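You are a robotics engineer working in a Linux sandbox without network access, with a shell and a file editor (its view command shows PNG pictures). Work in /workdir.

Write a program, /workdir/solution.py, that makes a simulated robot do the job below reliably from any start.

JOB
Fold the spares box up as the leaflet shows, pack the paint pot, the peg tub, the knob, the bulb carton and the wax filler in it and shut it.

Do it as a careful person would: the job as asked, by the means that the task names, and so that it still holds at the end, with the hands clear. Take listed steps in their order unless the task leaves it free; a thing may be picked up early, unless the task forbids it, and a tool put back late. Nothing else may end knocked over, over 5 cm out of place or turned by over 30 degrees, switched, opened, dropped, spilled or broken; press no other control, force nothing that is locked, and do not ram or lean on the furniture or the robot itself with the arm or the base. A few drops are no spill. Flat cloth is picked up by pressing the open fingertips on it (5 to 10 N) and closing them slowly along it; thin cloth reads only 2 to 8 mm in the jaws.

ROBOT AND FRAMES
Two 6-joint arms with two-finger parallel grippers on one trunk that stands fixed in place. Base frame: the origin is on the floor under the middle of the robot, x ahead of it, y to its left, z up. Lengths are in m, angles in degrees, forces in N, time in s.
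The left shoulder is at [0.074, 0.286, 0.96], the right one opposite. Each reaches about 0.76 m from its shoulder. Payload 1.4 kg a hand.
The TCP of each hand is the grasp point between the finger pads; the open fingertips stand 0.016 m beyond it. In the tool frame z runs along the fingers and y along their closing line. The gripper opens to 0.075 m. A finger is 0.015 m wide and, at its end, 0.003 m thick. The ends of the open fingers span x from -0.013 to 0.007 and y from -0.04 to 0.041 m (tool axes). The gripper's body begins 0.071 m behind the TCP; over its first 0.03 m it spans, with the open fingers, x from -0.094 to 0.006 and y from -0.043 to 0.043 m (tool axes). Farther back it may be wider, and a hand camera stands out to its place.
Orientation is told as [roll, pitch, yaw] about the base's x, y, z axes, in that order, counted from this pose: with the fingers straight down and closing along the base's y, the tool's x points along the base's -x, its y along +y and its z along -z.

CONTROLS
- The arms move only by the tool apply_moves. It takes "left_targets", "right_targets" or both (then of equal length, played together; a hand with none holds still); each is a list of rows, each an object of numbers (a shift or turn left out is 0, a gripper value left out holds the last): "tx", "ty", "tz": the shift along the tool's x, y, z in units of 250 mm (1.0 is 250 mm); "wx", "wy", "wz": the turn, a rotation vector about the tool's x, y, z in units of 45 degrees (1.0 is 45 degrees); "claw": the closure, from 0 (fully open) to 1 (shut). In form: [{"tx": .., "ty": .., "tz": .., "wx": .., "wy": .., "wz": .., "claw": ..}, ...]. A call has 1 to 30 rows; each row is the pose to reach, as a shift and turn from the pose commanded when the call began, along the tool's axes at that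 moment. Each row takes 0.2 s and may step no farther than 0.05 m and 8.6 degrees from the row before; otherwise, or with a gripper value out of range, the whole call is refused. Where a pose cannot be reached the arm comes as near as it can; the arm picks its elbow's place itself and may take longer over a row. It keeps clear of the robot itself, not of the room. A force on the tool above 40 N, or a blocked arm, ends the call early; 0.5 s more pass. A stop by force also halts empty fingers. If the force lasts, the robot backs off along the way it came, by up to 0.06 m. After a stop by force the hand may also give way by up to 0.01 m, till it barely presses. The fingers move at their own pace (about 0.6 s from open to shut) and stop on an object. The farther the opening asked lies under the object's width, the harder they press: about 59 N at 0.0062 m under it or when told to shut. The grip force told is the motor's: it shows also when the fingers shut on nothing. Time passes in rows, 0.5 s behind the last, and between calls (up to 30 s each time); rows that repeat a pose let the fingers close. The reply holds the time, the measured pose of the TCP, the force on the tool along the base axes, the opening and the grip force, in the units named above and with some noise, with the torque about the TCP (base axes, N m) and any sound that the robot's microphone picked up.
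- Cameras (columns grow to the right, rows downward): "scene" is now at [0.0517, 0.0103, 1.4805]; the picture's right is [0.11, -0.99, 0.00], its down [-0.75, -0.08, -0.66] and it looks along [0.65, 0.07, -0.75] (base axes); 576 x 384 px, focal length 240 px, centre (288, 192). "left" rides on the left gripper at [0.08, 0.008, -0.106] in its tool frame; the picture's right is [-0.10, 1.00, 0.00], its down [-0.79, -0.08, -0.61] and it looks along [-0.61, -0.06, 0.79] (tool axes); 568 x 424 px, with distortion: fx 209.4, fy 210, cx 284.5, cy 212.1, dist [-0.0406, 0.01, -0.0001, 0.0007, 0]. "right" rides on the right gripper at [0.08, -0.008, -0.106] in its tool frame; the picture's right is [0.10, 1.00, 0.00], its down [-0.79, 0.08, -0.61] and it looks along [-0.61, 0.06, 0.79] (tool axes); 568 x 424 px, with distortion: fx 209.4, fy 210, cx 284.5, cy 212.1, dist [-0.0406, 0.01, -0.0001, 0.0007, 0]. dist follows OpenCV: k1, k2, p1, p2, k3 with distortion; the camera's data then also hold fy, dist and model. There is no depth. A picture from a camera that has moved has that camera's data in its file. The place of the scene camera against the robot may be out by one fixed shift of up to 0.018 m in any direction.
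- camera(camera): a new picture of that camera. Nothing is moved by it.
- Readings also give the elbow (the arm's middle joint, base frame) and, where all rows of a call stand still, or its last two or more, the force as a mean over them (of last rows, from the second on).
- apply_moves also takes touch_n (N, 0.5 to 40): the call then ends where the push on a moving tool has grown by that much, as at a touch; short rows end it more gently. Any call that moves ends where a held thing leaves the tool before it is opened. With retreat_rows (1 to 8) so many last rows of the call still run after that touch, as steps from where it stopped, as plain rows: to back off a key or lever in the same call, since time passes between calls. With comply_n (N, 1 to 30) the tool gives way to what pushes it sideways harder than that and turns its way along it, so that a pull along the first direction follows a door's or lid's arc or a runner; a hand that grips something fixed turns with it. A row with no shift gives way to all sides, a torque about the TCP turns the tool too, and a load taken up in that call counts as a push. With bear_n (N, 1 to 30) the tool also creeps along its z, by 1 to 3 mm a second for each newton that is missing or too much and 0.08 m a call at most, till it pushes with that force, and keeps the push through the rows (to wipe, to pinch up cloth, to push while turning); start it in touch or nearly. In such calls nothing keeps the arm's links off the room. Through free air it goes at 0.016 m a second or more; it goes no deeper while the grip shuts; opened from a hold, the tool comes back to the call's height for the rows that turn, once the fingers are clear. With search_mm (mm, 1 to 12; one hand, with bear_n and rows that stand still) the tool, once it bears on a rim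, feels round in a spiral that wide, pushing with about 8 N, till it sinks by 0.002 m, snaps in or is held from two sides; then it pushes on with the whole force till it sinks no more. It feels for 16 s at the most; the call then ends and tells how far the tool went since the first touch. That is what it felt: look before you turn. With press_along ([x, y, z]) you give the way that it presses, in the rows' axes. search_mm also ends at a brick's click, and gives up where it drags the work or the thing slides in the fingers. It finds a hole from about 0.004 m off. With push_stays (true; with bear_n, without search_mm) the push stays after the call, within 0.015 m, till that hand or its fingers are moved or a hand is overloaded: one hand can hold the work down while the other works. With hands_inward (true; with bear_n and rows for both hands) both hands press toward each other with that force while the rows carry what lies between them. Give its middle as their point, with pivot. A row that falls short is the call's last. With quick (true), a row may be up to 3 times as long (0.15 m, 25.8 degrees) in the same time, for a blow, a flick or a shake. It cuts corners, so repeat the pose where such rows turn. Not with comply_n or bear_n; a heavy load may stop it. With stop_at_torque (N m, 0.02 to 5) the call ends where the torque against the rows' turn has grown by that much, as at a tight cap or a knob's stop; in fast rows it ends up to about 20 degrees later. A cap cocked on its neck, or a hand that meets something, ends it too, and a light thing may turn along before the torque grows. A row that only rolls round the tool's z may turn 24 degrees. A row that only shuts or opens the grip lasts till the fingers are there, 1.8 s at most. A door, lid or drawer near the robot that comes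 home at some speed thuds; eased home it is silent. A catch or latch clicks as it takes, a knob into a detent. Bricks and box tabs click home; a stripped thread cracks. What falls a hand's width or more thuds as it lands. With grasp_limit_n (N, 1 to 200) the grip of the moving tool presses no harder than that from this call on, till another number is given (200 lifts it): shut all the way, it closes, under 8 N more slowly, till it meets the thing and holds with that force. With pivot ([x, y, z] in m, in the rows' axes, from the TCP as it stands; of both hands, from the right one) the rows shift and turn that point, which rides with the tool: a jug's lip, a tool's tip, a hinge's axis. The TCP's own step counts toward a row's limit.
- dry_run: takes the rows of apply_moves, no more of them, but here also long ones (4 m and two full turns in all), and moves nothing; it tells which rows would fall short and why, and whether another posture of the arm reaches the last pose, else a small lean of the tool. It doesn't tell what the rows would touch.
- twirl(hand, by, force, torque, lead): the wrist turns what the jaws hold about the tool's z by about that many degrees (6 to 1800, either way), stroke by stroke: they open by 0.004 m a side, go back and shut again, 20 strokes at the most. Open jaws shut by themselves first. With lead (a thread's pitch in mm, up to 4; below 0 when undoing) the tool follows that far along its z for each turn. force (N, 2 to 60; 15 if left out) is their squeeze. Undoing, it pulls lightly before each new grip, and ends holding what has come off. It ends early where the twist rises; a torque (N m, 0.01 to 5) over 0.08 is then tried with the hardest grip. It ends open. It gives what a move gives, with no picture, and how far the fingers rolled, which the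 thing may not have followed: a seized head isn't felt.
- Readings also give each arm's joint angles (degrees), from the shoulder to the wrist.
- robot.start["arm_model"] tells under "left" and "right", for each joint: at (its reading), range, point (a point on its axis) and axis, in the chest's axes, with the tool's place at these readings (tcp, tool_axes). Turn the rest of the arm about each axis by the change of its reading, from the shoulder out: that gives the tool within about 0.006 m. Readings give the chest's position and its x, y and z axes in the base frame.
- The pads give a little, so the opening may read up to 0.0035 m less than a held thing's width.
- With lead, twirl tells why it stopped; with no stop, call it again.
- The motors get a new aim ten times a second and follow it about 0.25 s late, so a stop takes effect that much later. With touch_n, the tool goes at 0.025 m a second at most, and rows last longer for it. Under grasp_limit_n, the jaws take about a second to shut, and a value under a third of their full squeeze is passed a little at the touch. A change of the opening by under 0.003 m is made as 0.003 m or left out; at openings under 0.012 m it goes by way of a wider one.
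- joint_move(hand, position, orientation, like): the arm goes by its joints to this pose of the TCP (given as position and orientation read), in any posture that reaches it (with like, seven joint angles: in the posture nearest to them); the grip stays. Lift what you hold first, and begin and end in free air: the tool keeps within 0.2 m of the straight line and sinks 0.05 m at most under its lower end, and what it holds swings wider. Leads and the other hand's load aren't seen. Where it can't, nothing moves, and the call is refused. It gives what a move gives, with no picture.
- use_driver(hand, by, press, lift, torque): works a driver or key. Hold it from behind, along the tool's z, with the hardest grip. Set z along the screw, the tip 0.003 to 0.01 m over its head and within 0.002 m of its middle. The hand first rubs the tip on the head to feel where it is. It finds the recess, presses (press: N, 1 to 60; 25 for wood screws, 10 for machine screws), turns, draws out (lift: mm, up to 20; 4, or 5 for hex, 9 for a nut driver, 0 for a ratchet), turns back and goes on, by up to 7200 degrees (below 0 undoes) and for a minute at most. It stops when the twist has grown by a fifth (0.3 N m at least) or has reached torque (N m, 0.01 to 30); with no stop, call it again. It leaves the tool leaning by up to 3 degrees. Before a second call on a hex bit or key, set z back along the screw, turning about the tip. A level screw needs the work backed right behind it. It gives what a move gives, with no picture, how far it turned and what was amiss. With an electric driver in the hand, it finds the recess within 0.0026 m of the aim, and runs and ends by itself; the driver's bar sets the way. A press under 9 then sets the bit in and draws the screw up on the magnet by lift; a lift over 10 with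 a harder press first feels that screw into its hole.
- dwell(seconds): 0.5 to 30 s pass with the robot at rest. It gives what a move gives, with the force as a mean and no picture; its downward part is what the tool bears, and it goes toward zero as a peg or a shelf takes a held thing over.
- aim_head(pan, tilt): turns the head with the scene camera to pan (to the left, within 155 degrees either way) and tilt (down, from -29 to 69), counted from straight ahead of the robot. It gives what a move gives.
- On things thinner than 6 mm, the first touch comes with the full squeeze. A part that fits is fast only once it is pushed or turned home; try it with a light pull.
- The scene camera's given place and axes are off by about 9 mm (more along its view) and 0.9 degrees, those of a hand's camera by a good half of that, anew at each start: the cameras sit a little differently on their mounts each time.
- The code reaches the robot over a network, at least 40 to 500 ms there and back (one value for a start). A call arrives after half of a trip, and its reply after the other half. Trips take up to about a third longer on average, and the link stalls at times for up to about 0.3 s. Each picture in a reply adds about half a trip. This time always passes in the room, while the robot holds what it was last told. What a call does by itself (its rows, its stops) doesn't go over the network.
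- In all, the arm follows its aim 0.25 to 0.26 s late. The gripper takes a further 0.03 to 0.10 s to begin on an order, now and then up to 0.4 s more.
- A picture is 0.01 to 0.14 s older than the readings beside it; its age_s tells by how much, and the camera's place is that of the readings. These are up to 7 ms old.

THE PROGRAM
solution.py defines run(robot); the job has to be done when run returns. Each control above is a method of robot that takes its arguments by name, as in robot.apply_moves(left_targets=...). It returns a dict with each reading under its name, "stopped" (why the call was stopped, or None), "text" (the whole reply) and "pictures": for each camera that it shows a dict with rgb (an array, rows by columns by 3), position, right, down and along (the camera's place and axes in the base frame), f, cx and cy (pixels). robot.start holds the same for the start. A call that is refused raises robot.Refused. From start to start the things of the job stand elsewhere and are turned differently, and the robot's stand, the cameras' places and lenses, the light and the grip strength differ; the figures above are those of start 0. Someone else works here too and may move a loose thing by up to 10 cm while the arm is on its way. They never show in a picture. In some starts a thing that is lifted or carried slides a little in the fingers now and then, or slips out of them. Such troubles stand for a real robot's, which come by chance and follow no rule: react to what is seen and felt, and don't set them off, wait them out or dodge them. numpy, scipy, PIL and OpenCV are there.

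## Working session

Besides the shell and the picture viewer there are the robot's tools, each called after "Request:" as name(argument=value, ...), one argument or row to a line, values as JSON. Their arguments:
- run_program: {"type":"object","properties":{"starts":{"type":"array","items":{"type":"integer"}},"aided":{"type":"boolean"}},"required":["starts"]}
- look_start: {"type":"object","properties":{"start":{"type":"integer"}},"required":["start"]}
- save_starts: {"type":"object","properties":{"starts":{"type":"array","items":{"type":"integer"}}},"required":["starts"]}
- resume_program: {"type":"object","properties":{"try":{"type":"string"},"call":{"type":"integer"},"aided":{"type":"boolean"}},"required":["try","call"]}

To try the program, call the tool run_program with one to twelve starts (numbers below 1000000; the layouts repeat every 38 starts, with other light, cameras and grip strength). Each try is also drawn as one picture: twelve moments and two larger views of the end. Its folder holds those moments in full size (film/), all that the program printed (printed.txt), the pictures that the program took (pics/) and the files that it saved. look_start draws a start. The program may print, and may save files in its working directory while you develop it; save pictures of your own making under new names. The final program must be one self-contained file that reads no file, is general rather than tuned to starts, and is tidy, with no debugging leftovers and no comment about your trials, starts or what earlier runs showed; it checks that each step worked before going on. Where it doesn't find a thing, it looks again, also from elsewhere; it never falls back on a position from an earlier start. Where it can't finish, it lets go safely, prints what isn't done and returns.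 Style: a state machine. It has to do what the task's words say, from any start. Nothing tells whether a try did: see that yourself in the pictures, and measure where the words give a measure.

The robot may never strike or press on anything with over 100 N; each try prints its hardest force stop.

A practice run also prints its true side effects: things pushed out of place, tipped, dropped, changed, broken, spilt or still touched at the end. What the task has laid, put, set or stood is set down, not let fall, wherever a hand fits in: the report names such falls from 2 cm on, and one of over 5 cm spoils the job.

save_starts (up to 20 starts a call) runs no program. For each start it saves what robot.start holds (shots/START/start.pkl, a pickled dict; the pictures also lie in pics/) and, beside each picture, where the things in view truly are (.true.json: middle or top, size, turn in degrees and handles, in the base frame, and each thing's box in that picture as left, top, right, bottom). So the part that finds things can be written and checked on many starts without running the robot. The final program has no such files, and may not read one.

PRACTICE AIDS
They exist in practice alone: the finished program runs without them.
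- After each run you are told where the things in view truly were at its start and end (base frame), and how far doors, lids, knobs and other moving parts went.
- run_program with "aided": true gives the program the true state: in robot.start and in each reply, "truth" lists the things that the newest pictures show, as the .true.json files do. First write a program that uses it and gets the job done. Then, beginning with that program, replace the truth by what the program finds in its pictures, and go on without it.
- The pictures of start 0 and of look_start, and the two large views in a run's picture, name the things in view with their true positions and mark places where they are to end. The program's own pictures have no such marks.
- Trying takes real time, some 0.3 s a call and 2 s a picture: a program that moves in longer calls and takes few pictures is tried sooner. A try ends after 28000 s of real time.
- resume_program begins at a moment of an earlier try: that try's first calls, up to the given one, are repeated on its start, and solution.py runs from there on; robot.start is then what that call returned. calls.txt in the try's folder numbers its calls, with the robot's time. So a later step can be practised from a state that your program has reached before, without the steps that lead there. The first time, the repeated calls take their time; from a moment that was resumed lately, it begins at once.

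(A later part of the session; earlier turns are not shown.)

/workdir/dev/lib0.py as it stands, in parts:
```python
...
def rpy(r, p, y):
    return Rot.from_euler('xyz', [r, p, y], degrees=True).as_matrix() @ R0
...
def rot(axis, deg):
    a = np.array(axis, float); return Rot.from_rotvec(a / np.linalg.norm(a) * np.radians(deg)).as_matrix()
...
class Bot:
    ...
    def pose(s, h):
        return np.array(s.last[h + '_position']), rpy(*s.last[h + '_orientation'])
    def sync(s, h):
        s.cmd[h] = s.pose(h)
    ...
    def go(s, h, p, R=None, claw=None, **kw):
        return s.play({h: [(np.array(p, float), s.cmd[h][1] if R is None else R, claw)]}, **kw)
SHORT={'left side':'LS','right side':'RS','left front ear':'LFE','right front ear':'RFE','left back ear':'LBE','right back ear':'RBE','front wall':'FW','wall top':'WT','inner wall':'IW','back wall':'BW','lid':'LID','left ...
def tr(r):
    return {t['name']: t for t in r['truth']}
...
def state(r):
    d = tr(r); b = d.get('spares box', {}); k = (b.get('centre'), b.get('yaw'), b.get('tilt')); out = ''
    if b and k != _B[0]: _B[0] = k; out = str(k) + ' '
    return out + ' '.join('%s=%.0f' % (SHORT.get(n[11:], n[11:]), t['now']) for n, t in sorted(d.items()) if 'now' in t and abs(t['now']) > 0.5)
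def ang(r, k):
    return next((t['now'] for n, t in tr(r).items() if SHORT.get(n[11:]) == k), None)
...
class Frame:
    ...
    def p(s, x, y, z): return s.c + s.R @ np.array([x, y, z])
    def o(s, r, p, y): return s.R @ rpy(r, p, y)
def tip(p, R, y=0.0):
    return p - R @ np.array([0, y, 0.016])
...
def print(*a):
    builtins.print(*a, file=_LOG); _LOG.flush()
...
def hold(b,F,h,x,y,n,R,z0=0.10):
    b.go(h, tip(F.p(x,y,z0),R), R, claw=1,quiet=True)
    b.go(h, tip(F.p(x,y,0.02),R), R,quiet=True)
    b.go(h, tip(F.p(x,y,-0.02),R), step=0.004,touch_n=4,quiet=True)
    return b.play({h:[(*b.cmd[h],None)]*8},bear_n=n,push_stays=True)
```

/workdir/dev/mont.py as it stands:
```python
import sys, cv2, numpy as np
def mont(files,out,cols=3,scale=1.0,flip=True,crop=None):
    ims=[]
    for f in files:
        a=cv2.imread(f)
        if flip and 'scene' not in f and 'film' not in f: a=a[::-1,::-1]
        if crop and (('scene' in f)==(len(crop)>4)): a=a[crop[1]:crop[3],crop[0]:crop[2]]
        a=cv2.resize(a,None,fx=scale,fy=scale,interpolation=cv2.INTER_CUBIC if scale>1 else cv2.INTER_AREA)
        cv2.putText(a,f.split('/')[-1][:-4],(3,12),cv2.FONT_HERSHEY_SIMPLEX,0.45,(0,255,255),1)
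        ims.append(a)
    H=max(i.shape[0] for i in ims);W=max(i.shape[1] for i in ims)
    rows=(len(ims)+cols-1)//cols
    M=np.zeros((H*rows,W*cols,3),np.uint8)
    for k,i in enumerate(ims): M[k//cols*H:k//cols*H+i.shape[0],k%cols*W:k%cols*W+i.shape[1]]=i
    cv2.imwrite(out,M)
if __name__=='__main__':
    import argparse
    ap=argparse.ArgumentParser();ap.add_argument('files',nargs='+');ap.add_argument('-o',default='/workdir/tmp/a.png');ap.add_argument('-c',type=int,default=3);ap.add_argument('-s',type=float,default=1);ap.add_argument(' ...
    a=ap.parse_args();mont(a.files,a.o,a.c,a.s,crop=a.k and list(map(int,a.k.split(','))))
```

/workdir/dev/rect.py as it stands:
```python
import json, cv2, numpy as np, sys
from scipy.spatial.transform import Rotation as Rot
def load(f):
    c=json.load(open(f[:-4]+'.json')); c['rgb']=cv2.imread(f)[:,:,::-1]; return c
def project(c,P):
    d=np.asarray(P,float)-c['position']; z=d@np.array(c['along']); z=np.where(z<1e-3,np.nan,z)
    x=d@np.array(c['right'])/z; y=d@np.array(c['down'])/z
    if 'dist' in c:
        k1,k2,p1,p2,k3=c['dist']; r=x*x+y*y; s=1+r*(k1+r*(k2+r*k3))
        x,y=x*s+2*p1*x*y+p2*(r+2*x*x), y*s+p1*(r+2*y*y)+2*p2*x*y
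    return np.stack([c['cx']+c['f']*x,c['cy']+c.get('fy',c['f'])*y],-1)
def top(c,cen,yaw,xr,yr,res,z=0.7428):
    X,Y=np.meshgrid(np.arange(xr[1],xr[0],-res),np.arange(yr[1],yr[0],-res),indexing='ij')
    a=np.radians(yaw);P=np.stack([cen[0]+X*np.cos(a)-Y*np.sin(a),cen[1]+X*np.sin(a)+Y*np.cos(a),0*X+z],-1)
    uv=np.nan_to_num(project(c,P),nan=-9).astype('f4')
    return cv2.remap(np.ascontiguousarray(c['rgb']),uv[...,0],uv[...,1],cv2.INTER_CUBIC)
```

Request:
resume_program(
  try="016_start14",
  call=37,
  aided=true,
)

```text
start 14: the program ran to its end; ended at 150 s after 65 calls; force stops 0; side effects: spares is still touched; spares left side is still touched; picture: runs/017_start14/film.png
truly, at the start (base frame, m): spares box middle [0.395, 0.037, 0.741], turned -74.0 degrees; paint pot middle [0.708, -0.201, 0.77], turned -90.0 degrees; spares box inside top [0.396, 0.037, 0.743], turned -74.0 degrees; peg tub middle [0.686, -0.285, 0.765], turned -90.0 degrees; knob middle [0.621, -0.201, 0.766], turned -90.0 degrees; bulb carton middle [0.591, -0.283, 0.768], turned -82.0 degrees; wax filler middle [0.518, -0.221, 0.762], turned -95.0 degrees; spares box wall top middle [0.272, 0.002, 0.741], turned to -0.0 degrees (shut 90.0, open 0.0); spares box front wall middle [0.298, 0.009, 0.741], turned to -0.0 degrees (shut 90.0, open 0.0); spares box inner wall middle [0.247, -0.006, 0.741], turned to 0.0 degrees (shut 90.0, open 0.0); spares box left front ear middle [0.26, 0.133, 0.741], turned to -0.0 degrees (shut 90.0, open 0.0); spares box right front ear middle [0.332, -0.116, 0.741], turned to -0.0 degrees (shut 90.0, open 0.0); spares box left side middle [0.358, 0.162, 0.741], turned to 0.0 degrees (shut 90.0, open 0.0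); spares box right side middle [0.431, -0.088, 0.741], turned to 0.0 degrees (shut 90.0, open 0.0); spares box back wall middle [0.491, 0.065, 0.741], turned to -0.0 degrees (shut 90.0, open 0.0); spares box left back ear middle [0.454, 0.189, 0.741], turned to 0.0 degrees (shut 90.0, open 0.0)
truly, at the end (base frame, m): spares box middle [0.402, 0.027, 0.741], turned -73.0 degrees; paint pot middle [0.708, -0.201, 0.77], turned -90.0 degrees; spares box inside top [0.403, 0.027, 0.743], turned -73.0 degrees; bulb carton middle [0.591, -0.283, 0.768], turned -82.0 degrees; wax filler middle [0.518, -0.221, 0.762], turned -95.0 degrees; spares box left side middle [0.365, 0.147, 0.755], turned to 36.0 degrees (shut 90.0, open 0.0); spares box back wall middle [0.498, 0.056, 0.741], turned to 0.0 degrees (shut 90.0, open 0.0); spares box front wall middle [0.306, -0.003, 0.742], turned to 0.7 degrees (shut 90.0, open 0.0); spares box left front ear middle [0.267, 0.117, 0.755], turned to 0.0 degrees (shut 90.0, open 0.0); spares box left back ear middle [0.46, 0.176, 0.756], turned to 0.7 degrees (shut 90.0, open 0.0); spares box right side middle [0.44, -0.098, 0.742], turned to 1.0 degrees (shut 90.0, open 0.0); spares box wall top middle [0.28, -0.01, 0.742], turned to -0.0 degrees (shut 90.0, open 0.0); spares box inner wall middle [0.255, -0.018, 0.742], turned to -0.0 degrees (shut 90.0, open 0.0); spares box right back ear middle [0.535, -0.068, 0.742], turned to -0.0 degrees (shut 90.0, open 0.0); spares box right front ear middle [0.342, -0.127, 0.742], turned to -0.0 degrees (shut 90.0, open 0.0); spares box lid middle [0.589, 0.084, 0.741], turned to -0.0 degrees (shut 90.0, open 0.0)
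truly, parts that move: spares box wall top turns from 90 (shut) to 0 (open) degrees: -0 at the start, -0 to -0 on the way, -0 at the end; spares box front wall turns from 90 (shut) to 0 (open) degrees: -0 at the start, -0 to 3.2 on the way, 0.7 at the end; spares box inner wall turns from 90 (shut) to 0 (open) degrees: 0 at the start, 0 to 0 on the way, -0 at the end; spares box left front ear turns from 90 (shut) to 0 (open) degrees: -0 at the start, -0 to 0.1 on the way, 0 at the end; spares box right front ear turns from 90 (shut) to 0 (open) degrees: -0 at the start, -0 to -0 on the way, -0 at the end; spares box left side turns from 90 (shut) to 0 (open) degrees: 0 at the start, 0 to 62.9 on the way, 36 at the end; spares box right side turns from 90 (shut) to 0 (open) degrees: 0 at the start, 0 to 7.2 on the way, 1 at the end; spares box back wall turns from 90 (shut) to 0 (open) degrees: -0 at the start, -0 to 9.8 on the way, 0 at the end
```

```bash
cd /workdir; d=$(ls -d runs/* | tail -1); cat $d/log.txt; python3 dev/mont.py $(ls $d/pics/*.png | tail -n 4) -c 2 -s 1.0
```

```text
77 r [402  29 760] lag [ 0 -7 13] [0 0 0] F [-2 -5 11] g0.0  ([0.401, 0.027, 0.741], -73.0, 0) FW=1 LBE=1 LS=10 RS=1
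81 l [344 205 753] lag [0 0 0] [0 0 0] F [ 0 -1  0] g0.0 row 5 (left hand): the force on the too FW=1 LBE=1 LS=10 RS=1
off [-0.002  -0.0014  0.0025]
82 l [352 186 754] lag [-1 -1 -1] [0 1 0] F [-1  1  0] g0.0  FW=1 LBE=1 LS=10 RS=1
83 l [354 180 753] lag [ 1 -8  0] [ 0 -1 -1] F [-4  8  5] g0.0  FW=1 LBE=1 LS=11 RS=1
85 l [355 177 765] lag [  1 -10  11] [-2  0 -1] F [ 0  2 -2] g0.0  FW=1 LBE=1 LS=24 RS=1
86 l [355 175 769] lag [  3 -16  15] [-4 -1 -2] F [-2  7  0] g0.0  FW=1 LBE=1 LS=29 RS=1
   rest 60 18.9
92 l [356 169 772] lag [  5 -21  16] [-5 -2 -2] F [-4  9 -1] g0.0  FW=1 LBE=1 LS=36 RS=1
93 l [358 159 774] lag [  6 -17  15] [-4 -2 -2] F [-2  7  0] g0.0  FW=1 LBE=1 LS=50 RS=1
   rest 90 33.3
100 l [358 153 774] lag [  7 -17  14] [-4 -2 -2] F [-4 10  1] g0.0  FW=1 LBE=1 LS=56 RS=1
101 l [359 149 771] lag [  8 -19  16] [-5 -2 -2] F [-4  9  1] g0.0  FW=1 LBE=1 LS=57 RS=1
   rest 110 35.4
111 l [359 146 767] lag [ 10 -21  17] [-5 -2 -2] F [-2  8  0] g0.0  FW=1 LBE=1 LS=59 RS=1
112 l [359 141 762] lag [ 11 -22  19] [-6 -3 -2] F [-3  7  1] g0.0  FW=1 LBE=1 LS=61 RS=1
   rest 130 36.2
123 l [360 138 756] lag [ 11 -23  20] [-6 -3 -2] F [-3  9  2] g0.0  ([0.402, 0.026, 0.741], -73.0, 0) FW=1 LBE=1 LS=62 RS=1
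124 l [360 137 755] lag [ 13 -26  16] [-6 -3 -3] F [-6 13  6] g0.0  FW=1 LBE=1 LS=63 RS=1
   rest 150 37.1
   T  ([0.402, 0.027, 0.741], -73.0, 0) FW=1 LBE=1 LS=36 RS=1
```

View /workdir/tmp/a.png

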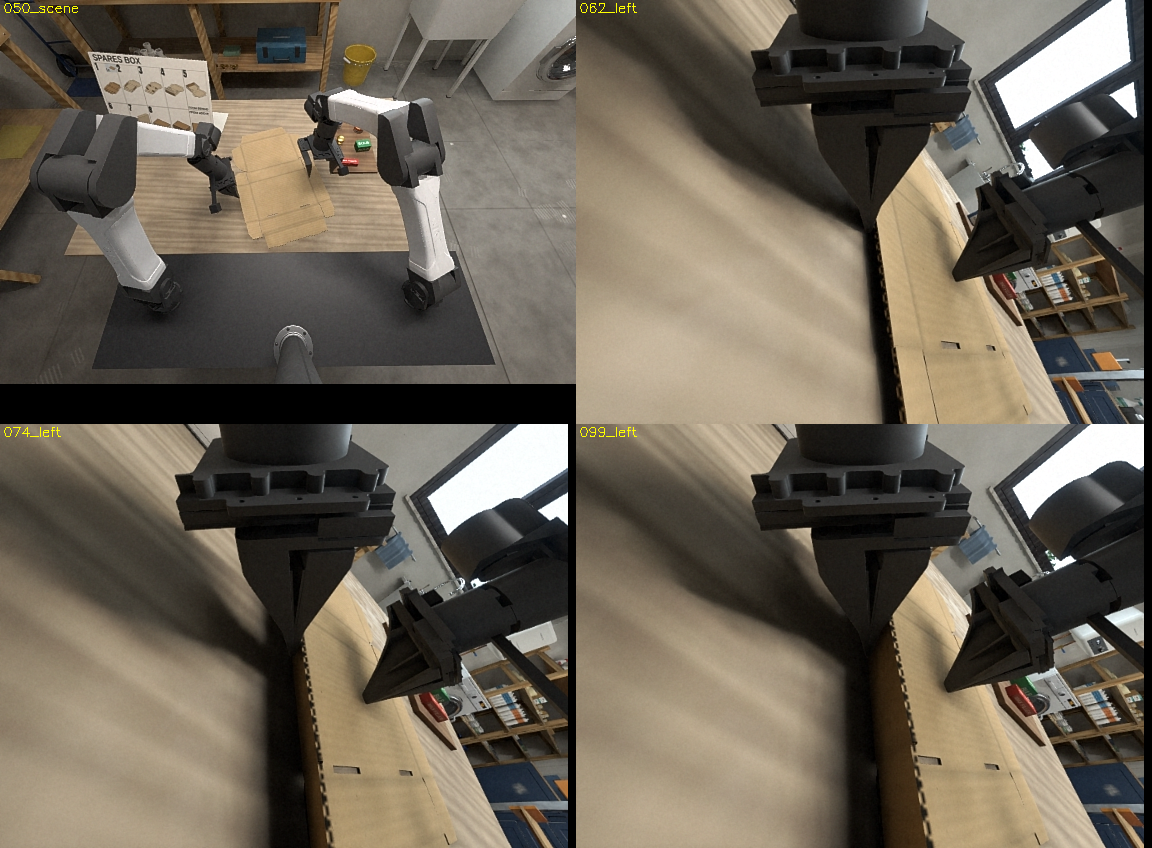

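```bash
cd /workdir
cat > tmp/lay.py <<'E'
import json,numpy as np,cv2,sys
sys.path.insert(0,'dev')
from rect import *
names=set()
ims=[]
for s in range(38):
    T={}
    for k in ['scene','left','right']:
        for t in json.load(open(f'shots/{s}/pics/000_{k}.true.json'))['things']: T[t['name']]=t
    names|=set(T)
    b=T['spares box']; w=T.get('wax filler'); p=T.get('paint pot')
    L=[t for n,t in T.items() if 'leaf' in n]
    print(s,b['centre'][:2],b['yaw']+90,'wax',w and (w['centre'][:2],w['yaw']),'pot',p and p['centre'][:2],[(l.get('centre'),l.get('yaw')) for l in L])
print(names)
E
python3 tmp/lay.py
```

```text
0 [0.429, 0.099] -17.0 wax ([0.409, -0.327], -72.0) pot [0.576, -0.233] []
1 [0.437, 0.2] 7.0 wax ([0.441, -0.18], -39.0) pot [0.531, -0.011] []
2 [0.39, 0.115] -13.0 wax ([0.591, -0.161], -136.0) pot [0.747, -0.27] []
3 [0.397, 0.215] 10.0 wax ([0.588, -0.238], 30.0) pot [0.462, -0.095] []
4 [0.382, 0.057] 13.0 wax ([0.571, -0.16], -147.0) pot [0.702, -0.299] []
5 [0.411, 0.16] 31.0 wax ([0.716, -0.173], 55.0) pot [0.542, -0.094] []
6 [0.36, 0.024] -14.0 wax ([0.485, -0.276], -85.0) pot [0.669, -0.222] []
7 [0.364, 0.002] 5.0 wax ([0.314, -0.248], -144.0) pot [0.453, -0.379] []
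8 [0.439, 0.185] -11.0 wax ([0.459, -0.186], -58.0) pot [0.6, -0.056] []
9 [0.334, 0.22] 28.0 wax ([0.672, -0.086], 94.0) pot [0.488, -0.136] []
10 [0.37, 0.186] 20.0 wax ([0.434, -0.087], -99.0) pot [0.625, -0.079] []
11 [0.274, 0.184] 1.0 wax ([0.404, -0.256], -41.0) pot [0.499, -0.09] []
12 [0.418, 0.291] -22.0 wax ([0.484, -0.011], -137.0) pot [0.64, -0.123] []
13 [0.348, 0.065] -8.0 wax ([0.451, -0.347], -41.0) pot [0.548, -0.182] []
14 [0.395, 0.037] 16.0 wax ([0.518, -0.221], -95.0) pot [0.708, -0.201] []
15 [0.397, 0.159] 55.0 wax ([0.637, -0.365], 48.0) pot [0.473, -0.267] []
16 [0.311, -0.02] 5.0 wax ([0.582, -0.331], 85.0) pot [0.392, -0.35] []
17 [0.432, 0.04] -21.0 wax ([0.477, -0.406], -12.0) pot [0.482, -0.215] []
18 [0.366, 0.2] 5.0 wax ([0.617, -0.264], 31.0) pot [0.489, -0.122] []
19 [0.338, 0.176] 9.0 wax ([0.553, -0.184], 6.0) pot [0.496, -0.001] []
20 [0.278, 0.117] 43.0 wax ([0.646, -0.015], 108.0) pot [0.479, -0.109] []
21 [0.387, 0.06] 19.0 wax ([0.556, -0.336], 1.0) pot [0.515, -0.149] []
22 [0.334, 0.183] 5.0 wax ([0.643, -0.084], 107.0) pot [0.474, -0.173] []
23 [0.314, -0.001] 2.0 wax ([0.457, -0.402], 8.0) pot [0.395, -0.221] []
24 [0.47, 0.116] 17.0 wax ([0.634, -0.14], 133.0) pot [0.521, -0.294] []
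25 [0.307, 0.136] -24.0 wax ([0.45, -0.214], -101.0) pot [0.641, -0.214] []
26 [0.403, 0.176] 29.0 wax ([0.719, -0.152], 65.0) pot [0.534, -0.106] []
27 [0.409, 0.165] -8.0 wax ([0.603, -0.296], 38.0) pot [0.459, -0.171] []
28 [0.328, 0.154] 6.0 wax ([0.466, -0.241], -34.0) pot [0.542, -0.065] []
29 [0.387, 0.06] 10.0 wax ([0.489, -0.193], -146.0) pot [0.624, -0.329] []
30 [0.341, 0.218] 8.0 wax ([0.651, 0.008], 101.0) pot [0.474, -0.064] []
31 [0.332, 0.071] -19.0 wax ([0.341, -0.206], -108.0) pot [0.531, -0.229] []
32 [0.307, 0.061] 2.0 wax ([0.607, -0.216], 142.0) pot [0.52, -0.386] []
33 [0.365, 0.234] 24.0 wax ([0.65, -0.096], 68.0) pot [0.462, -0.062] []
34 [0.412, 0.201] 5.0 wax ([0.424, -0.197], -56.0) pot [0.559, -0.062] []
35 [0.418, -0.012] -17.0 wax ([0.422, -0.252], -134.0) pot [0.582, -0.357] []
36 [0.373, 0.126] 49.0 wax ([0.683, 0.01], 160.0) pot [0.653, -0.179] []
37 [0.372, 0.035] -10.0 wax ([0.311, -0.206], -132.0) pot [0.476, -0.303] []
{'bulb carton', 'paint pot', 'spares box left lid wing', 'wax filler', 'spares box right side', 'spares box left back ear', 'spares box lid', 'spares box back wall', 'spares box', 'spares board', 'spares box right lid wing', 'spares box right back ear', 'spares box inside', 'spares box wall top', 'spares box left front ear', 'peg tub', 'spares box inner wall', 'spares box front wall', 'knob', 'spares box left side', 'spares box right front ear'}
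```

```bash
cd /workdir
cat >> dev/lib0.py <<'E'
EX,EY,EZ=np.eye(3)
HZ=0.0014
# name: parent, point on hinge, axis
TREE={'LS':(None,(0,.1065),EX),'RS':(None,(0,-.1065),-EX),'LFE':('LS',(-.0731,0),EY),'RFE':('RS',(-.0731,0),EY),'LBE':('LS',(.0731,0),-EY),'RBE':('RS',(.0731,0),-EY),
'FW':(None,(-.0766,0),EY),'WT':('FW',(-.1236,0),EY),'IW':('WT',(-.1304,0),EY),'BW':(None,(.0766,0),-EY),'LID':('BW',(.1237,0),-EY),'TUCK':('LID',(.267,0),-EY),'LW':('LID',(0,.1018),EX),'RW':('LID',(0,-.1018),-EX)}
def panel(n,A):
    if n is None: return np.eye(3),np.zeros(3)
    par,pt,ax=TREE[n]; R,t=panel(par,A); Q=rot(ax,A.get(n,0)); c=np.array([*pt,HZ])
    return R@Q, t+R@(c-Q@c)
def grip(F,n,A,x,y,Rflat,side=0.0):
    """TCP pose with tip centre at flat point (x,y) of panel n; Rflat = tool axes when the blank lies flat"""
    R,t=panel(n,A); Q=F.R@R@Rflat
    return tip(F.p(*(R@np.array([x,y,HZ])+t)),Q,side),Q
def moved(F,R=np.eye(3),about=(0,0,0),shift=(0,0,0)):
    import copy
    G=copy.copy(F); a=np.array(about,float); G.c=F.c+F.R@(a-R@a+np.array(shift)); G.R=F.R@R; return G
def claw(g): return float(np.clip(1-g/0.075,0,1))
def tipat(b,F,h,y=0.0):
    p,R=b.pose(h); return F.R.T@(p+R@np.array([0,y,0.016])-F.c)
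def angles(r):
    return {SHORT.get(n[11:],n[11:]):t['now'] for n,t in tr(r).items() if 'now' in t}
E
cat dev/lib0.py - > solution.py <<'E'
def run(robot):
    b = Bot(robot)
    cam=lambda c: robot.camera(camera=c)
    F=Frame(robot.start)
    robot.aim_head(pan=0,tilt=62)
    hold(b,F,'left',0,0.126,18,F.o(-20,0,0))
    F=Frame(b.last)
    RR=F.o(8,0,0)
    b.go('right', tip(F.p(0,-0.172,0.12),RR,-0.0375), RR, claw=0,quiet=True)
    b.go('right', tip(F.p(0,-0.172,0.015),RR,-0.0375),quiet=True)
    b.go('right', tip(F.p(0,-0.172,-0.02),RR,-0.0375), step=0.004,touch_n=4,quiet=True)
    p0=b.cmd['right'][0]+RR@np.array([0,-0.0375,0.016]); off=p0-F.p(0,-0.172,0)
    def at(a,push,dz=0,**k):
        r=0.26; t=np.radians(a); R=F.o(8,-0.6*a,0)
        return b.go('right', tip(F.p(0,0.1065-r*np.cos(t)+push*np.cos(t/2),r*np.sin(t)+dz-0.5*push*np.sin(t))+off,R,-0.0375),R,step=0.008,**k)
    at(0,0.0,-0.002,quiet=True); at(0,0.035,-0.002)
    for a in (10,20,30,40,47,54):
        r=at(a,0.035+a*0.0002)
    for a in (45,35,25,18): at(a,0.03,quiet=True)
    at(10,0.03);at(5,0.025,quiet=True);at(3,-0.02,quiet=True)
    b.go('right',b.cmd['right'][0]+[0,0,0.1],quiet=True)
    b.sync('left'); b.go('left',b.cmd['left'][0]+F.R@[0,0.02,0.08])
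    F=Frame(cam('scene'))
    # take the left side
    Rf=rot(EX,-90)@rpy(0,0,0)
    G=lambda a,r=0.025,F=F:grip(F,'LS',{'LS':a},-0.01,0.1065+r,Rf)
    p,R=G(42)
    b.go('left',p+F.R@[0,0.04,0.05],R,claw=claw(0.034),quiet=True)
    b.go('left',p+F.R@[0,0.04,0.012],R,quiet=True)
    b.go('left',p+F.R@[0,0.04,-0.02],R,step=0.004,touch_n=4)
    dz=b.cmd['left'][0][2]-p[2]; print('dz',dz)
    b.go('left',p+[0,0,dz+0.002],R,step=0.008); cam('left')
    b.go('left',p+[0,0,dz+0.002],R,claw=1); cam('left')
    for a in (60,80,100,118):
        p,R=G(a); b.go('left',p+[0,0,-0.002],R)
    cam('left')
    p,R=G(90); b.go('left',p,R); b.go('left',p,R,claw=0.6); cam('left')
E
python3 dev/fake.py 14 && tail -1 log.txt
```

```text
40 l [356 137 782] lag [0 0 0] [0 0 0] F [0 0 1] g30.0  
```

Request:
run_program(
  starts=[14],
  aided=true,
)

```text
start 14: the program ran to its end; ended at 54 s after 41 calls; force stops 0; side effects: none; picture: runs/018_start14/film.png
truly, at the start (base frame, m): spares box middle [0.395, 0.037, 0.741], turned -74.0 degrees; paint pot middle [0.708, -0.201, 0.77], turned -90.0 degrees; spares box inside top [0.396, 0.037, 0.743], turned -74.0 degrees; peg tub middle [0.686, -0.285, 0.765], turned -90.0 degrees; knob middle [0.621, -0.201, 0.766], turned -90.0 degrees; bulb carton middle [0.591, -0.283, 0.768], turned -82.0 degrees; wax filler middle [0.518, -0.221, 0.762], turned -95.0 degrees; spares box wall top middle [0.272, 0.002, 0.741], turned to -0.0 degrees (shut 90.0, open 0.0); spares box front wall middle [0.298, 0.009, 0.741], turned to -0.0 degrees (shut 90.0, open 0.0); spares box inner wall middle [0.247, -0.006, 0.741], turned to 0.0 degrees (shut 90.0, open 0.0); spares box left front ear middle [0.26, 0.133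, 0.741], turned to -0.0 degrees (shut 90.0, open 0.0); spares box right front ear middle [0.332, -0.116, 0.741], turned to -0.0 degrees (shut 90.0, open 0.0); spares box left side middle [0.358, 0.162, 0.741], turned to 0.0 degrees (shut 90.0, open 0.0); spares box right side middle [0.431, -0.088, 0.741], turned to 0.0 degrees (shut 90.0, open 0.0); spares box back wall middle [0.491, 0.065, 0.741], turned to -0.0 degrees (shut 90.0, open 0.0); spares box left back ear middle [0.454, 0.189, 0.741], turned to 0.0 degrees (shut 90.0, open 0.0)
truly, at the end (base frame, m): spares box middle [0.408, -0.008, 0.742], turned -75.0 degrees; paint pot middle [0.708, -0.201, 0.77], turned -90.0 degrees; spares box inside top [0.409, -0.007, 0.743], turned -75.0 degrees; peg tub middle [0.686, -0.285, 0.765], turned -90.0 degrees; knob middle [0.621, -0.201, 0.766], turned -90.0 degrees; bulb carton middle [0.591, -0.283, 0.768], turned -82.0 degrees; wax filler middle [0.518, -0.221, 0.762], turned -95.0 degrees; spares box left side middle [0.373, 0.117, 0.747], turned to 12.3 degrees (shut 90.0, open 0.0); spares box left front ear middle [0.275, 0.09, 0.747], turned to 0.0 degrees (shut 90.0, open 0.0); spares box left back ear middle [0.469, 0.144, 0.747], turned to 0.2 degrees (shut 90.0, open 0.0); spares box right side middle [0.443, -0.133, 0.742], turned to 0.2 degrees (shut 90.0, open 0.0); spares box right back ear middle [0.539, -0.106, 0.742], turned to 0.3 degrees (shut 90.0, open 0.0); spares box right front ear middle [0.344, -0.16, 0.742], turned to 0.5 degrees (shut 90.0, open 0.0); spares box front wall middle [0.311, -0.035, 0.742], turned to 0.3 degrees (shut 90.0, open 0.0); spares box back wall middle [0.504, 0.019, 0.742], turned to -0.0 degrees (shut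 90.0, open 0.0); spares box wall top middle [0.285, -0.042, 0.742], turned to 0.0 degrees (shut 90.0, open 0.0)
truly, parts that move: spares box wall top turns from 90 (shut) to 0 (open) degrees: -0 at the start, -0.1 to -0 on the way, 0 at the end; spares box front wall turns from 90 (shut) to 0 (open) degrees: -0 at the start, -0 to 1.4 on the way, 0.3 at the end; spares box inner wall turns from 90 (shut) to 0 (open) degrees: 0 at the start, 0 to 0 on the way, -0 at the end; spares box left front ear turns from 90 (shut) to 0 (open) degrees: -0 at the start, -0 to 0.1 on the way, 0 at the end; spares box right front ear turns from 90 (shut) to 0 (open) degrees: -0 at the start, -0 to 0.5 on the way, 0.5 at the end; spares box left side turns from 90 (shut) to 0 (open) degrees: 0 at the start, 0 to 38.4 on the way, 12.3 at the end; spares box right side turns from 90 (shut) to 0 (open) degrees: 0 at the start, -0.2 to 8.1 on the way, 0.2 at the end; spares box back wall turns from 90 (shut) to 0 (open) degrees: -0 at the start, -0 to 11.3 on the way, -0 at the end
```

```bash
cd /workdir; d=$(ls -d runs/* | tail -1); cat $d/log.txt; python3 dev/mont.py $(ls $d/pics/*left.png | tail -n 4) -c 2 -s 1.0
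```

```text
8 l [360 159 757] lag [-1  4  2] [1 0 0] F [-4  5 15] g0.0  ([0.396, 0.035, 0.741], -74.0, 0) 
17 r [427 -69 759] lag [-7 24  0] [3 1 0] F [-2 -7  1] g75.1  ([0.397, 0.033, 0.741], -74.0, 0) RS=1
19 r [424 -67 794] lag [-8 27  9] [5 1 0] F [ 3 -4  0] g75.1  ([0.397, 0.034, 0.755], -74.0, 7) BW=2 FW=1 LS=7 RS=2
20 r [420 -58 836] lag [-10  30   7] [6 1 1] F [ 4 -4  0] g75.1  ([0.396, 0.037, 0.771], -74.0, 16) BW=4 FW=1 LS=16 RS=4
22 r [413 -43 873] lag [-11  34   7] [7 1 1] F [ 2 -6  2] g75.1  ([0.394, 0.042, 0.786], -74.0, 25) BW=7 FW=1 LS=24 RS=5
24 r [405 -24 908] lag [-12  40   5] [8 2 3] F [ 2 -6  2] g75.1  ([0.392, 0.05, 0.8], -74.0, 33) BW=9 FW=1 LS=33 RS=6
26 r [398  -8 929] lag [-12  44   3] [9 2 3] F [ 0 -9  3] g75.1  ([0.39, 0.055, 0.809], -74.0, 39) BW=11 FW=1 LS=38 RS=8
27 r [376  55 946] lag [2 5 4] [1 0 0] F [-2 -3 -1] g75.1  ([0.397, 0.031, 0.743], -74.0, 1) LW=1 LS=1
35 r [418 -47 803] lag [0 0 0] [0 1 0] F [-1  0  2] g75.1  ([0.397, 0.03, 0.743], -74.0, 1) LS=1
41 l [353 169 810] lag [ 3  7 27] [-1  0  1] F [ 0  0 -2] g0.0  ([0.396, 0.031, 0.742], -74.0, 0) LS=8
44 l [334 195 768] lag [0 0 0] [0 0 0] F [ 0  1 -1] g34.0 row 2 (left hand): the force on the too LS=8
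dz -0.001134354860713116
46 l [348 161 768] lag [ 1 -1  2] [0 0 0] F [-1 -1  1] g34.0  ([0.401, 0.022, 0.742], -73.0, 0) LS=9
47 l [349 159 771] lag [-1  1 -1] [0 0 0] F [0 1 2] g2.7  ([0.403, 0.011, 0.742], -74.0, 0) LS=25
48 l [354 146 780] lag [-3  5 -5] [2 1 0] F [-1  1  4] g2.7  ([0.404, 0.004, 0.741], -74.0, 0) LS=36
49 l [356 138 779] lag [0 0 0] [0 0 0] F [ 2  0 -1] g0.0 row 3 (left hand): the held thing left  ([0.408, -0.008, 0.742], -75.0, 0) LS=12
50 l [359 124 782] lag [ 0 -1 -2] [0 0 0] F [-1  2  1] g0.0  LS=12
52 l [362 113 778] lag [ 0 -1 -2] [0 0 0] F [-3  3  0] g0.0  LS=12
53 l [356 132 781] lag [ 1 -1  2] [-1  0  0] F [ 1 -1  0] g0.0  LS=12
54 l [356 132 781] lag [ 1 -1  2] [-1  0  0] F [1 0 0] g30.0  LS=12
```

View /workdir/tmp/a.png

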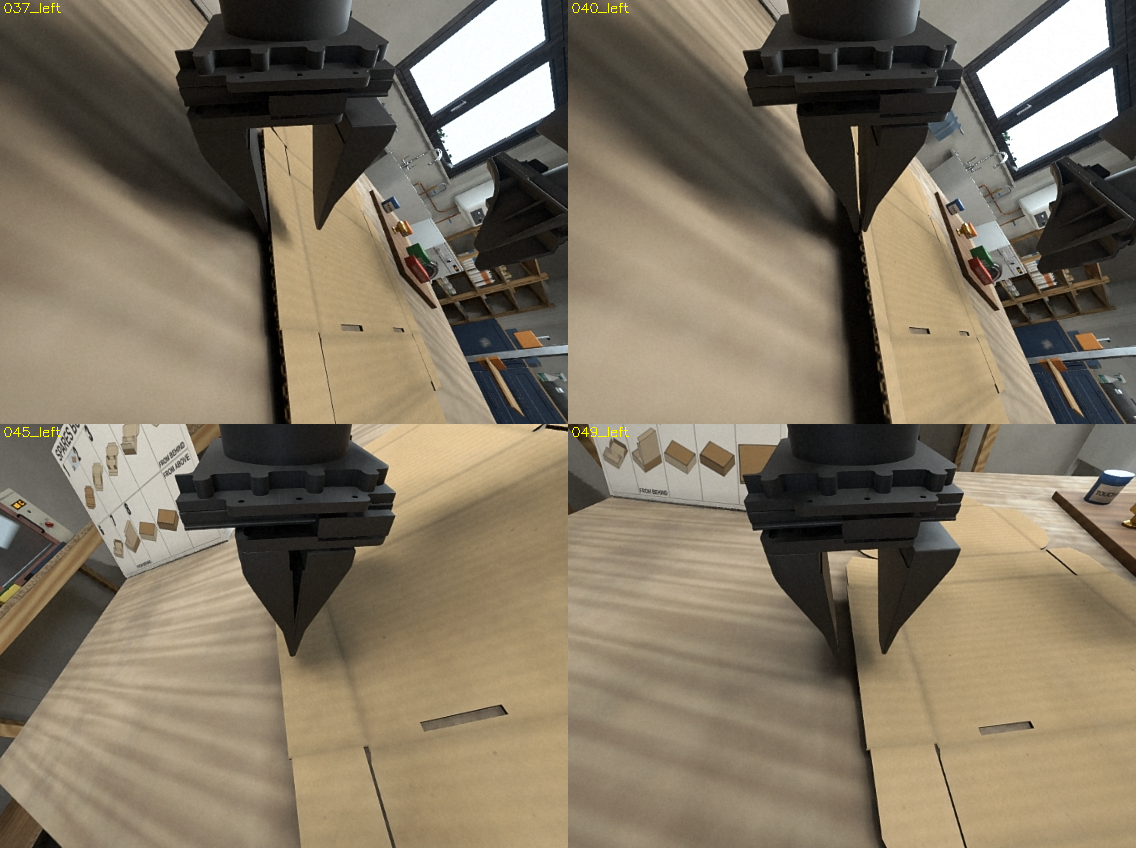

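```bash
cd /workdir; grep -n camera runs/018_start14/calls.txt | head -3
cat dev/lib0.py - > solution.py <<'E'
def run(robot):
    b = Bot(robot)
    cam=lambda c: robot.camera(camera=c)
    b.go('left',b.cmd['left'][0]+[0,0.03,0.01],quiet=True)
    F=Frame(cam('scene'))
    hold(b,F,'right',0,0.0,14,F.o(20,0,0))
    F=Frame(b.last)
    Rf=rot(EX,-90)@rpy(0,0,0)
    G=lambda a,r=0.02,side=0:grip(F,'LS',{'LS':a},-0.01,0.1065+r,Rf,side)
    R=G(42)[1]; g=0.03
    def at(y,z,**k): return b.go('left',tip(F.p(-0.01,y,z)+off,R,g/2),R,**k)
    off=0
    at(0.175,0.05,claw=claw(g),quiet=True); at(0.175,0.015,quiet=True); at(0.175,-0.02,step=0.004,touch_n=4)
    off=b.cmd['left'][0]-tip(F.p(-0.01,0.175,0),R,g/2); print(off)
    at(0.138,-0.001,step=0.008); cam('left')
    at(0.130,0.022,step=0.008); at(0.122,0.04,step=0.008); cam('left')
    at(0.112,0.02,step=0.008); cam('left')
    p,R=G(45); b.go('left',p+off,R,claw=1); cam('left')
    b.sync('right'); b.go('right',b.cmd['right'][0]+F.R@[0,-0.1,0.1],quiet=True)
    for a in (60,80,100,118):
        p,R=G(a); r=b.go('left',p+off,R)
        if r['stopped']: return
    cam('left')
    p,R=G(90); b.go('left',p+off,R); b.go('left',p+off,R,claw=0.6); cam('left')
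E
```

```text
26:26 40.8 s camera
31:31 45.7 s camera
33:33 46.7 s camera
```

Request:
resume_program(
  try="018_start14",
  call=26,
  aided=true,
)

```text
start 14: the program ran to its end; ended at 68 s after 27 calls; force stops 0; side effects: spares left side is still touched; picture: runs/019_start14/film.png
truly, at the start (base frame, m): spares box middle [0.395, 0.037, 0.741], turned -74.0 degrees; paint pot middle [0.708, -0.201, 0.77], turned -90.0 degrees; spares box inside top [0.396, 0.037, 0.743], turned -74.0 degrees; peg tub middle [0.686, -0.285, 0.765], turned -90.0 degrees; knob middle [0.621, -0.201, 0.766], turned -90.0 degrees; bulb carton middle [0.591, -0.283, 0.768], turned -82.0 degrees; wax filler middle [0.518, -0.221, 0.762], turned -95.0 degrees; spares box wall top middle [0.272, 0.002, 0.741], turned to -0.0 degrees (shut 90.0, open 0.0); spares box front wall middle [0.298, 0.009, 0.741], turned to -0.0 degrees (shut 90.0, open 0.0); spares box inner wall middle [0.247, -0.006, 0.741], turned to 0.0 degrees (shut 90.0, open 0.0); spares box left front ear middle [0.26, 0.133, 0.741], turned to -0.0 degrees (shut 90.0, open 0.0); spares box right front ear middle [0.332, -0.116, 0.741], turned to -0.0 degrees (shut 90.0, open 0.0); spares box left side middle [0.358, 0.162, 0.741], turned to 0.0 degrees (shut 90.0, open 0.0); spares box right side middle [0.431, -0.088, 0.741], turned to 0.0 degrees (shut 90.0, open 0.0); spares box back wall middle [0.491, 0.065, 0.741], turned to -0.0 degrees (shut 90.0, open 0.0); spares box left back ear middle [0.454, 0.189, 0.741], turned to 0.0 degrees (shut 90.0, open 0.0)
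truly, at the end (base frame, m): spares box middle [0.4, 0.029, 0.742], turned -74.0 degrees; paint pot middle [0.708, -0.201, 0.77], turned -90.0 degrees; spares box inside top [0.402, 0.03, 0.743], turned -74.0 degrees; peg tub middle [0.686, -0.285, 0.765], turned -90.0 degrees; knob middle [0.621, -0.201, 0.766], turned -90.0 degrees; bulb carton middle [0.591, -0.283, 0.768], turned -82.0 degrees; wax filler middle [0.518, -0.221, 0.762], turned -95.0 degrees; spares box left side middle [0.368, 0.142, 0.763], turned to 63.1 degrees (shut 90.0, open 0.0); spares box right side middle [0.436, -0.096, 0.742], turned to 0.7 degrees (shut 90.0, open 0.0); spares box left front ear middle [0.269, 0.114, 0.762], turned to 0.1 degrees (shut 90.0, open 0.0); spares box left back ear middle [0.464, 0.169, 0.762], turned to 0.2 degrees (shut 90.0, open 0.0); spares box right front ear middle [0.337, -0.124, 0.742], turned to 0.1 degrees (shut 90.0, open 0.0); spares box right back ear middle [0.532, -0.068, 0.742], turned to 0.3 degrees (shut 90.0, open 0.0); spares box front wall middle [0.304, 0.002, 0.742], turned to 0.1 degrees (shut 90.0, open 0.0); spares box back wall middle [0.496, 0.057, 0.742], turned to -0.0 degrees (shut 90.0, open 0.0); spares box wall top middle [0.278, -0.006, 0.742], turned to -0.1 degrees (shut 90.0, open 0.0)
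truly, parts that move: spares box wall top turns from 90 (shut) to 0 (open) degrees: -0 at the start, -0.1 to -0 on the way, -0.1 at the end; spares box front wall turns from 90 (shut) to 0 (open) degrees: -0 at the start, -0 to 1.4 on the way, 0.1 at the end; spares box inner wall turns from 90 (shut) to 0 (open) degrees: 0 at the start, 0 to 0 on the way, -0 at the end; spares box left front ear turns from 90 (shut) to 0 (open) degrees: -0 at the start, -0 to 0.1 on the way, 0.1 at the end; spares box right front ear turns from 90 (shut) to 0 (open) degrees: -0 at the start, -0 to 0.2 on the way, 0.1 at the end; spares box left side turns from 90 (shut) to 0 (open) degrees: 0 at the start, 0 to 116.3 on the way, 63.1 at the end; spares box right side turns from 90 (shut) to 0 (open) degrees: 0 at the start, -0.2 to 8.1 on the way, 0.7 at the end; spares box back wall turns from 90 (shut) to 0 (open) degrees: -0 at the start, -0.2 to 11.3 on the way, -0 at the end
```

```bash
cd /workdir; d=$(ls -d runs/* | tail -1); cat $d/log.txt; python3 dev/mont.py $(ls $d/pics/*left.png | tail -n 6) -c 3 -s 1.4 -k 130,60,450,330
```

```text
49 r [400  31 761] lag [ 1 -5  3] [0 0 0] F [-2 -5  9] g0.0  ([0.397, 0.034, 0.741], -74.0, 0) LS=8
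53 l [337 203 765] lag [0 0 0] [0 0 0] F [ 0  1 -1] g30.0 row 5 (left hand): the force on the too ([0.398, 0.036, 0.741], -74.0, 0) LS=8
[-0.0013  0.0019  0.003 ]
54 l [348 173 765] lag [-1 -6 -1] [-1  0 -1] F [-3  2  3] g30.0  LS=11
56 l [349 167 777] lag [ 1 -7 10] [-3  0 -1] F [ 1  0 -4] g30.2  LS=27
57 l [350 162 789] lag [  2 -10  16] [-4  0 -1] F [ 0  2 -4] g30.2  LS=42
58 l [351 154 775] lag [  4 -12  10] [-4 -1 -1] F [-1  4  0] g30.2  LS=36
60 l [350 161 769] lag [ 0 -1  1] [0 0 0] F [-2  2  2] g2.2  ([0.398, 0.037, 0.741], -74.0, 0) LS=46
62 l [354 151 775] lag [-2  2  0] [1 1 0] F [ 1  1 -2] g2.2  ([0.399, 0.034, 0.742], -75.0, 0) LS=59
64 l [357 139 782] lag [-2  2 -2] [1 1 0] F [-2  1  0] g2.2  ([0.399, 0.034, 0.743], -75.0, 1) LS=78 RS=1
65 l [360 128 780] lag [-1  2  0] [1 1 0] F [-3  2  2] g2.2  ([0.4, 0.034, 0.742], -75.0, 1) LS=98 RS=1
66 l [364 118 777] lag [-2  2  0] [1 1 0] F [-3  3  1] g2.2  ([0.401, 0.036, 0.742], -74.0, 0) LS=116 RS=1
67 l [359 134 780] lag [-3  1  0] [0 1 0] F [ 3 -2  0] g1.9  ([0.398, 0.036, 0.742], -74.0, 0) LS=90 RS=1
68 l [358 135 780] lag [-2  0  1] [0 1 0] F [1 0 0] g30.0  ([0.4, 0.029, 0.742], -74.0, 0) LS=63 RS=1
```

View /workdir/tmp/a.png

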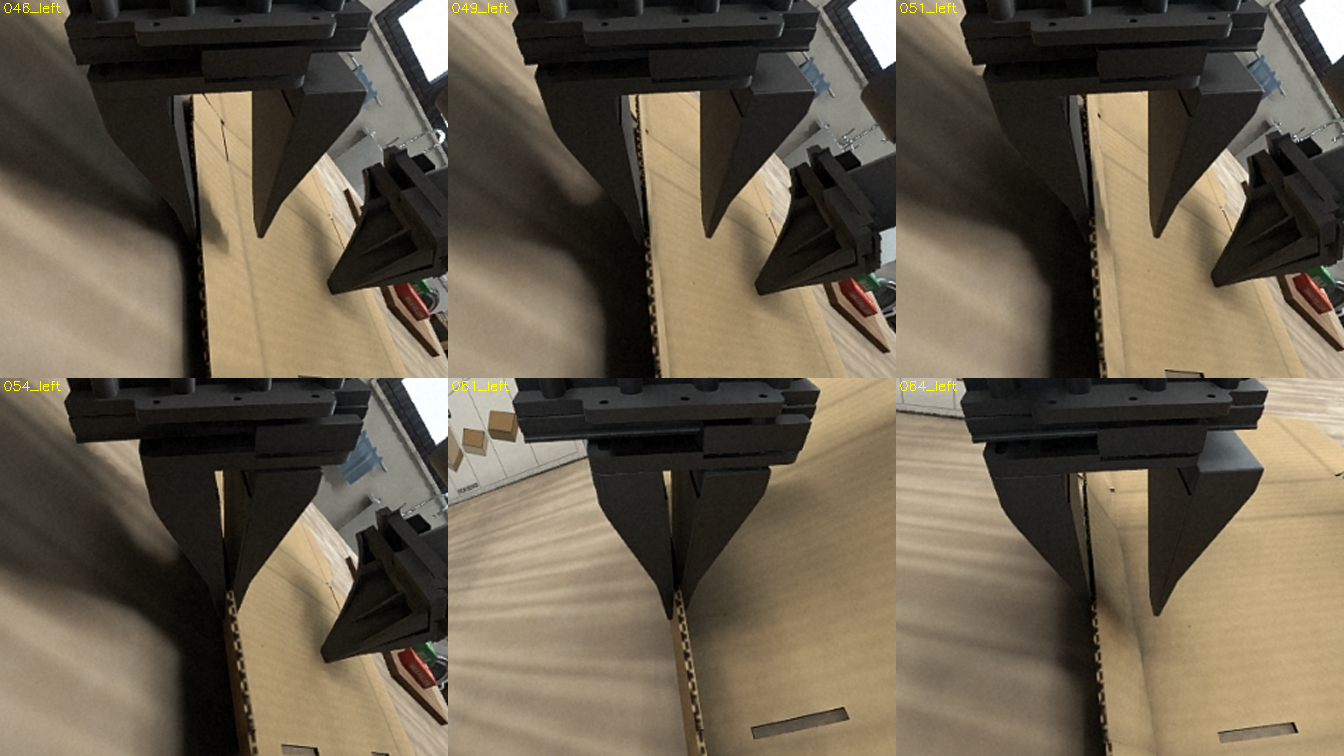

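```bash
cd /workdir
cat dev/lib0.py - > solution.py <<'E'
def run(robot):
    b = Bot(robot)
    cam=lambda c: robot.camera(camera=c)
    F=Frame(cam('scene'))
    Rf=rot(EX,-90)@rpy(0,0,0)
    G=lambda a,r=0.02,side=0:grip(F,'LS',{'LS':a},-0.01,0.1065+r,Rf,side)
    def go(a,c=None,**k):
        p,R=G(a); return b.go('left',p+[0,0,0.002],R,claw=c,**k)
    go(62,0.5)
    def cycle(top,wait,back,n=1):
        go(back,1,quiet=True)
        for i in range(n):
            for a in range(back,top,15): go(a,quiet=True)
            r=go(top,quiet=True)
            if wait: r=robot.dwell(seconds=wait)
            m=ang(r,'LS')
            for a in range(top-15,back,-15): go(a,quiet=True)
            go(back,quiet=True)
        r=go(back,0.5,quiet=True)
        print('top',top,'got',m,'wait',wait,'n',n,'rest',ang(r,'LS'),ang(robot.dwell(seconds=5),'LS'), state(r))
    cycle(118,20,65)
    cycle(118,0,65,4)
    cycle(135,0,70)
    cycle(148,0,80)
E
python3 dev/fake.py 14 && tail -1 log.txt
```

```text
Traceback (most recent call last):
  File "/workdir/dev/fake.py", line 29, in <module>
    runpy.run_path(sys.argv[2] if len(sys.argv)>2 else '/workdir/solution.py')['run'](Fake(int(sys.argv[1])))
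    ~~~~~~~~~~~~~~~~~~~~~~~~~~~~~~~~~~~~~~~~~~~~~~~~~~~~~~~~~~~~~~~~~~~~~~~~~~~~~~~~~^^^^^^^^^^^^^^^^^^^^^^^^
  File "/workdir/solution.py", line 155, in run
    cycle(135,0,70)
    ~~~~~^^^^^^^^^^
  File "/workdir/solution.py", line 145, in cycle
    for a in range(back,top,15): go(a,quiet=True)
                                 ~~^^^^^^^^^^^^^^
  File "/workdir/solution.py", line 140, in go
    p,R=G(a); return b.go('left',p+[0,0,0.002],R,claw=c,**k)
                     ~~~~^^^^^^^^^^^^^^^^^^^^^^^^^^^^^^^^^^^
  File "/workdir/solution.py", line 80, in go
    return s.play({h: [(np.array(p, float), s.cmd[h][1] if R is None else R, claw)]}, **kw)
           ~~~~~~^^^^^^^^^^^^^^^^^^^^^^^^^^^^^^^^^^^^^^^^^^^^^^^^^^^^^^^^^^^^^^^^^^^^^^^^^^
  File "/workdir/solution.py", line 58, in play
    print('UNREACHABLE', h, m, [(p, to_rpy(R), ik(h, p, R)) for p, R, c in dense[h] if margin(h, p, R) < 0][0]); raise RuntimeError('unreachable')
                                                                                                                 ^^^^^^^^^^^^^^^^^^^^^^^^^^^^^^^^^
RuntimeError: unreachable
```

```bash
cd /workdir; python3 - <<'E'
s=open('solution.py').read()
s=s.replace("Rf=rot(EX,-90)@rpy(0,0,0)","Rf=rot(EX,-90)@rpy(0,-25,0)")
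s=s.replace("    go(62,0.5)\n","    go(62,0.5); go(62,1); F=moved(F,shift=(-0.02,0.05,0)); go(62)\n")
open('solution.py','w').write(s)
E
python3 dev/fake.py 14 && tail -1 log.txt
```

```text
top 148 got 0.0 wait 0 n 1 rest 0.0 0.0 
```

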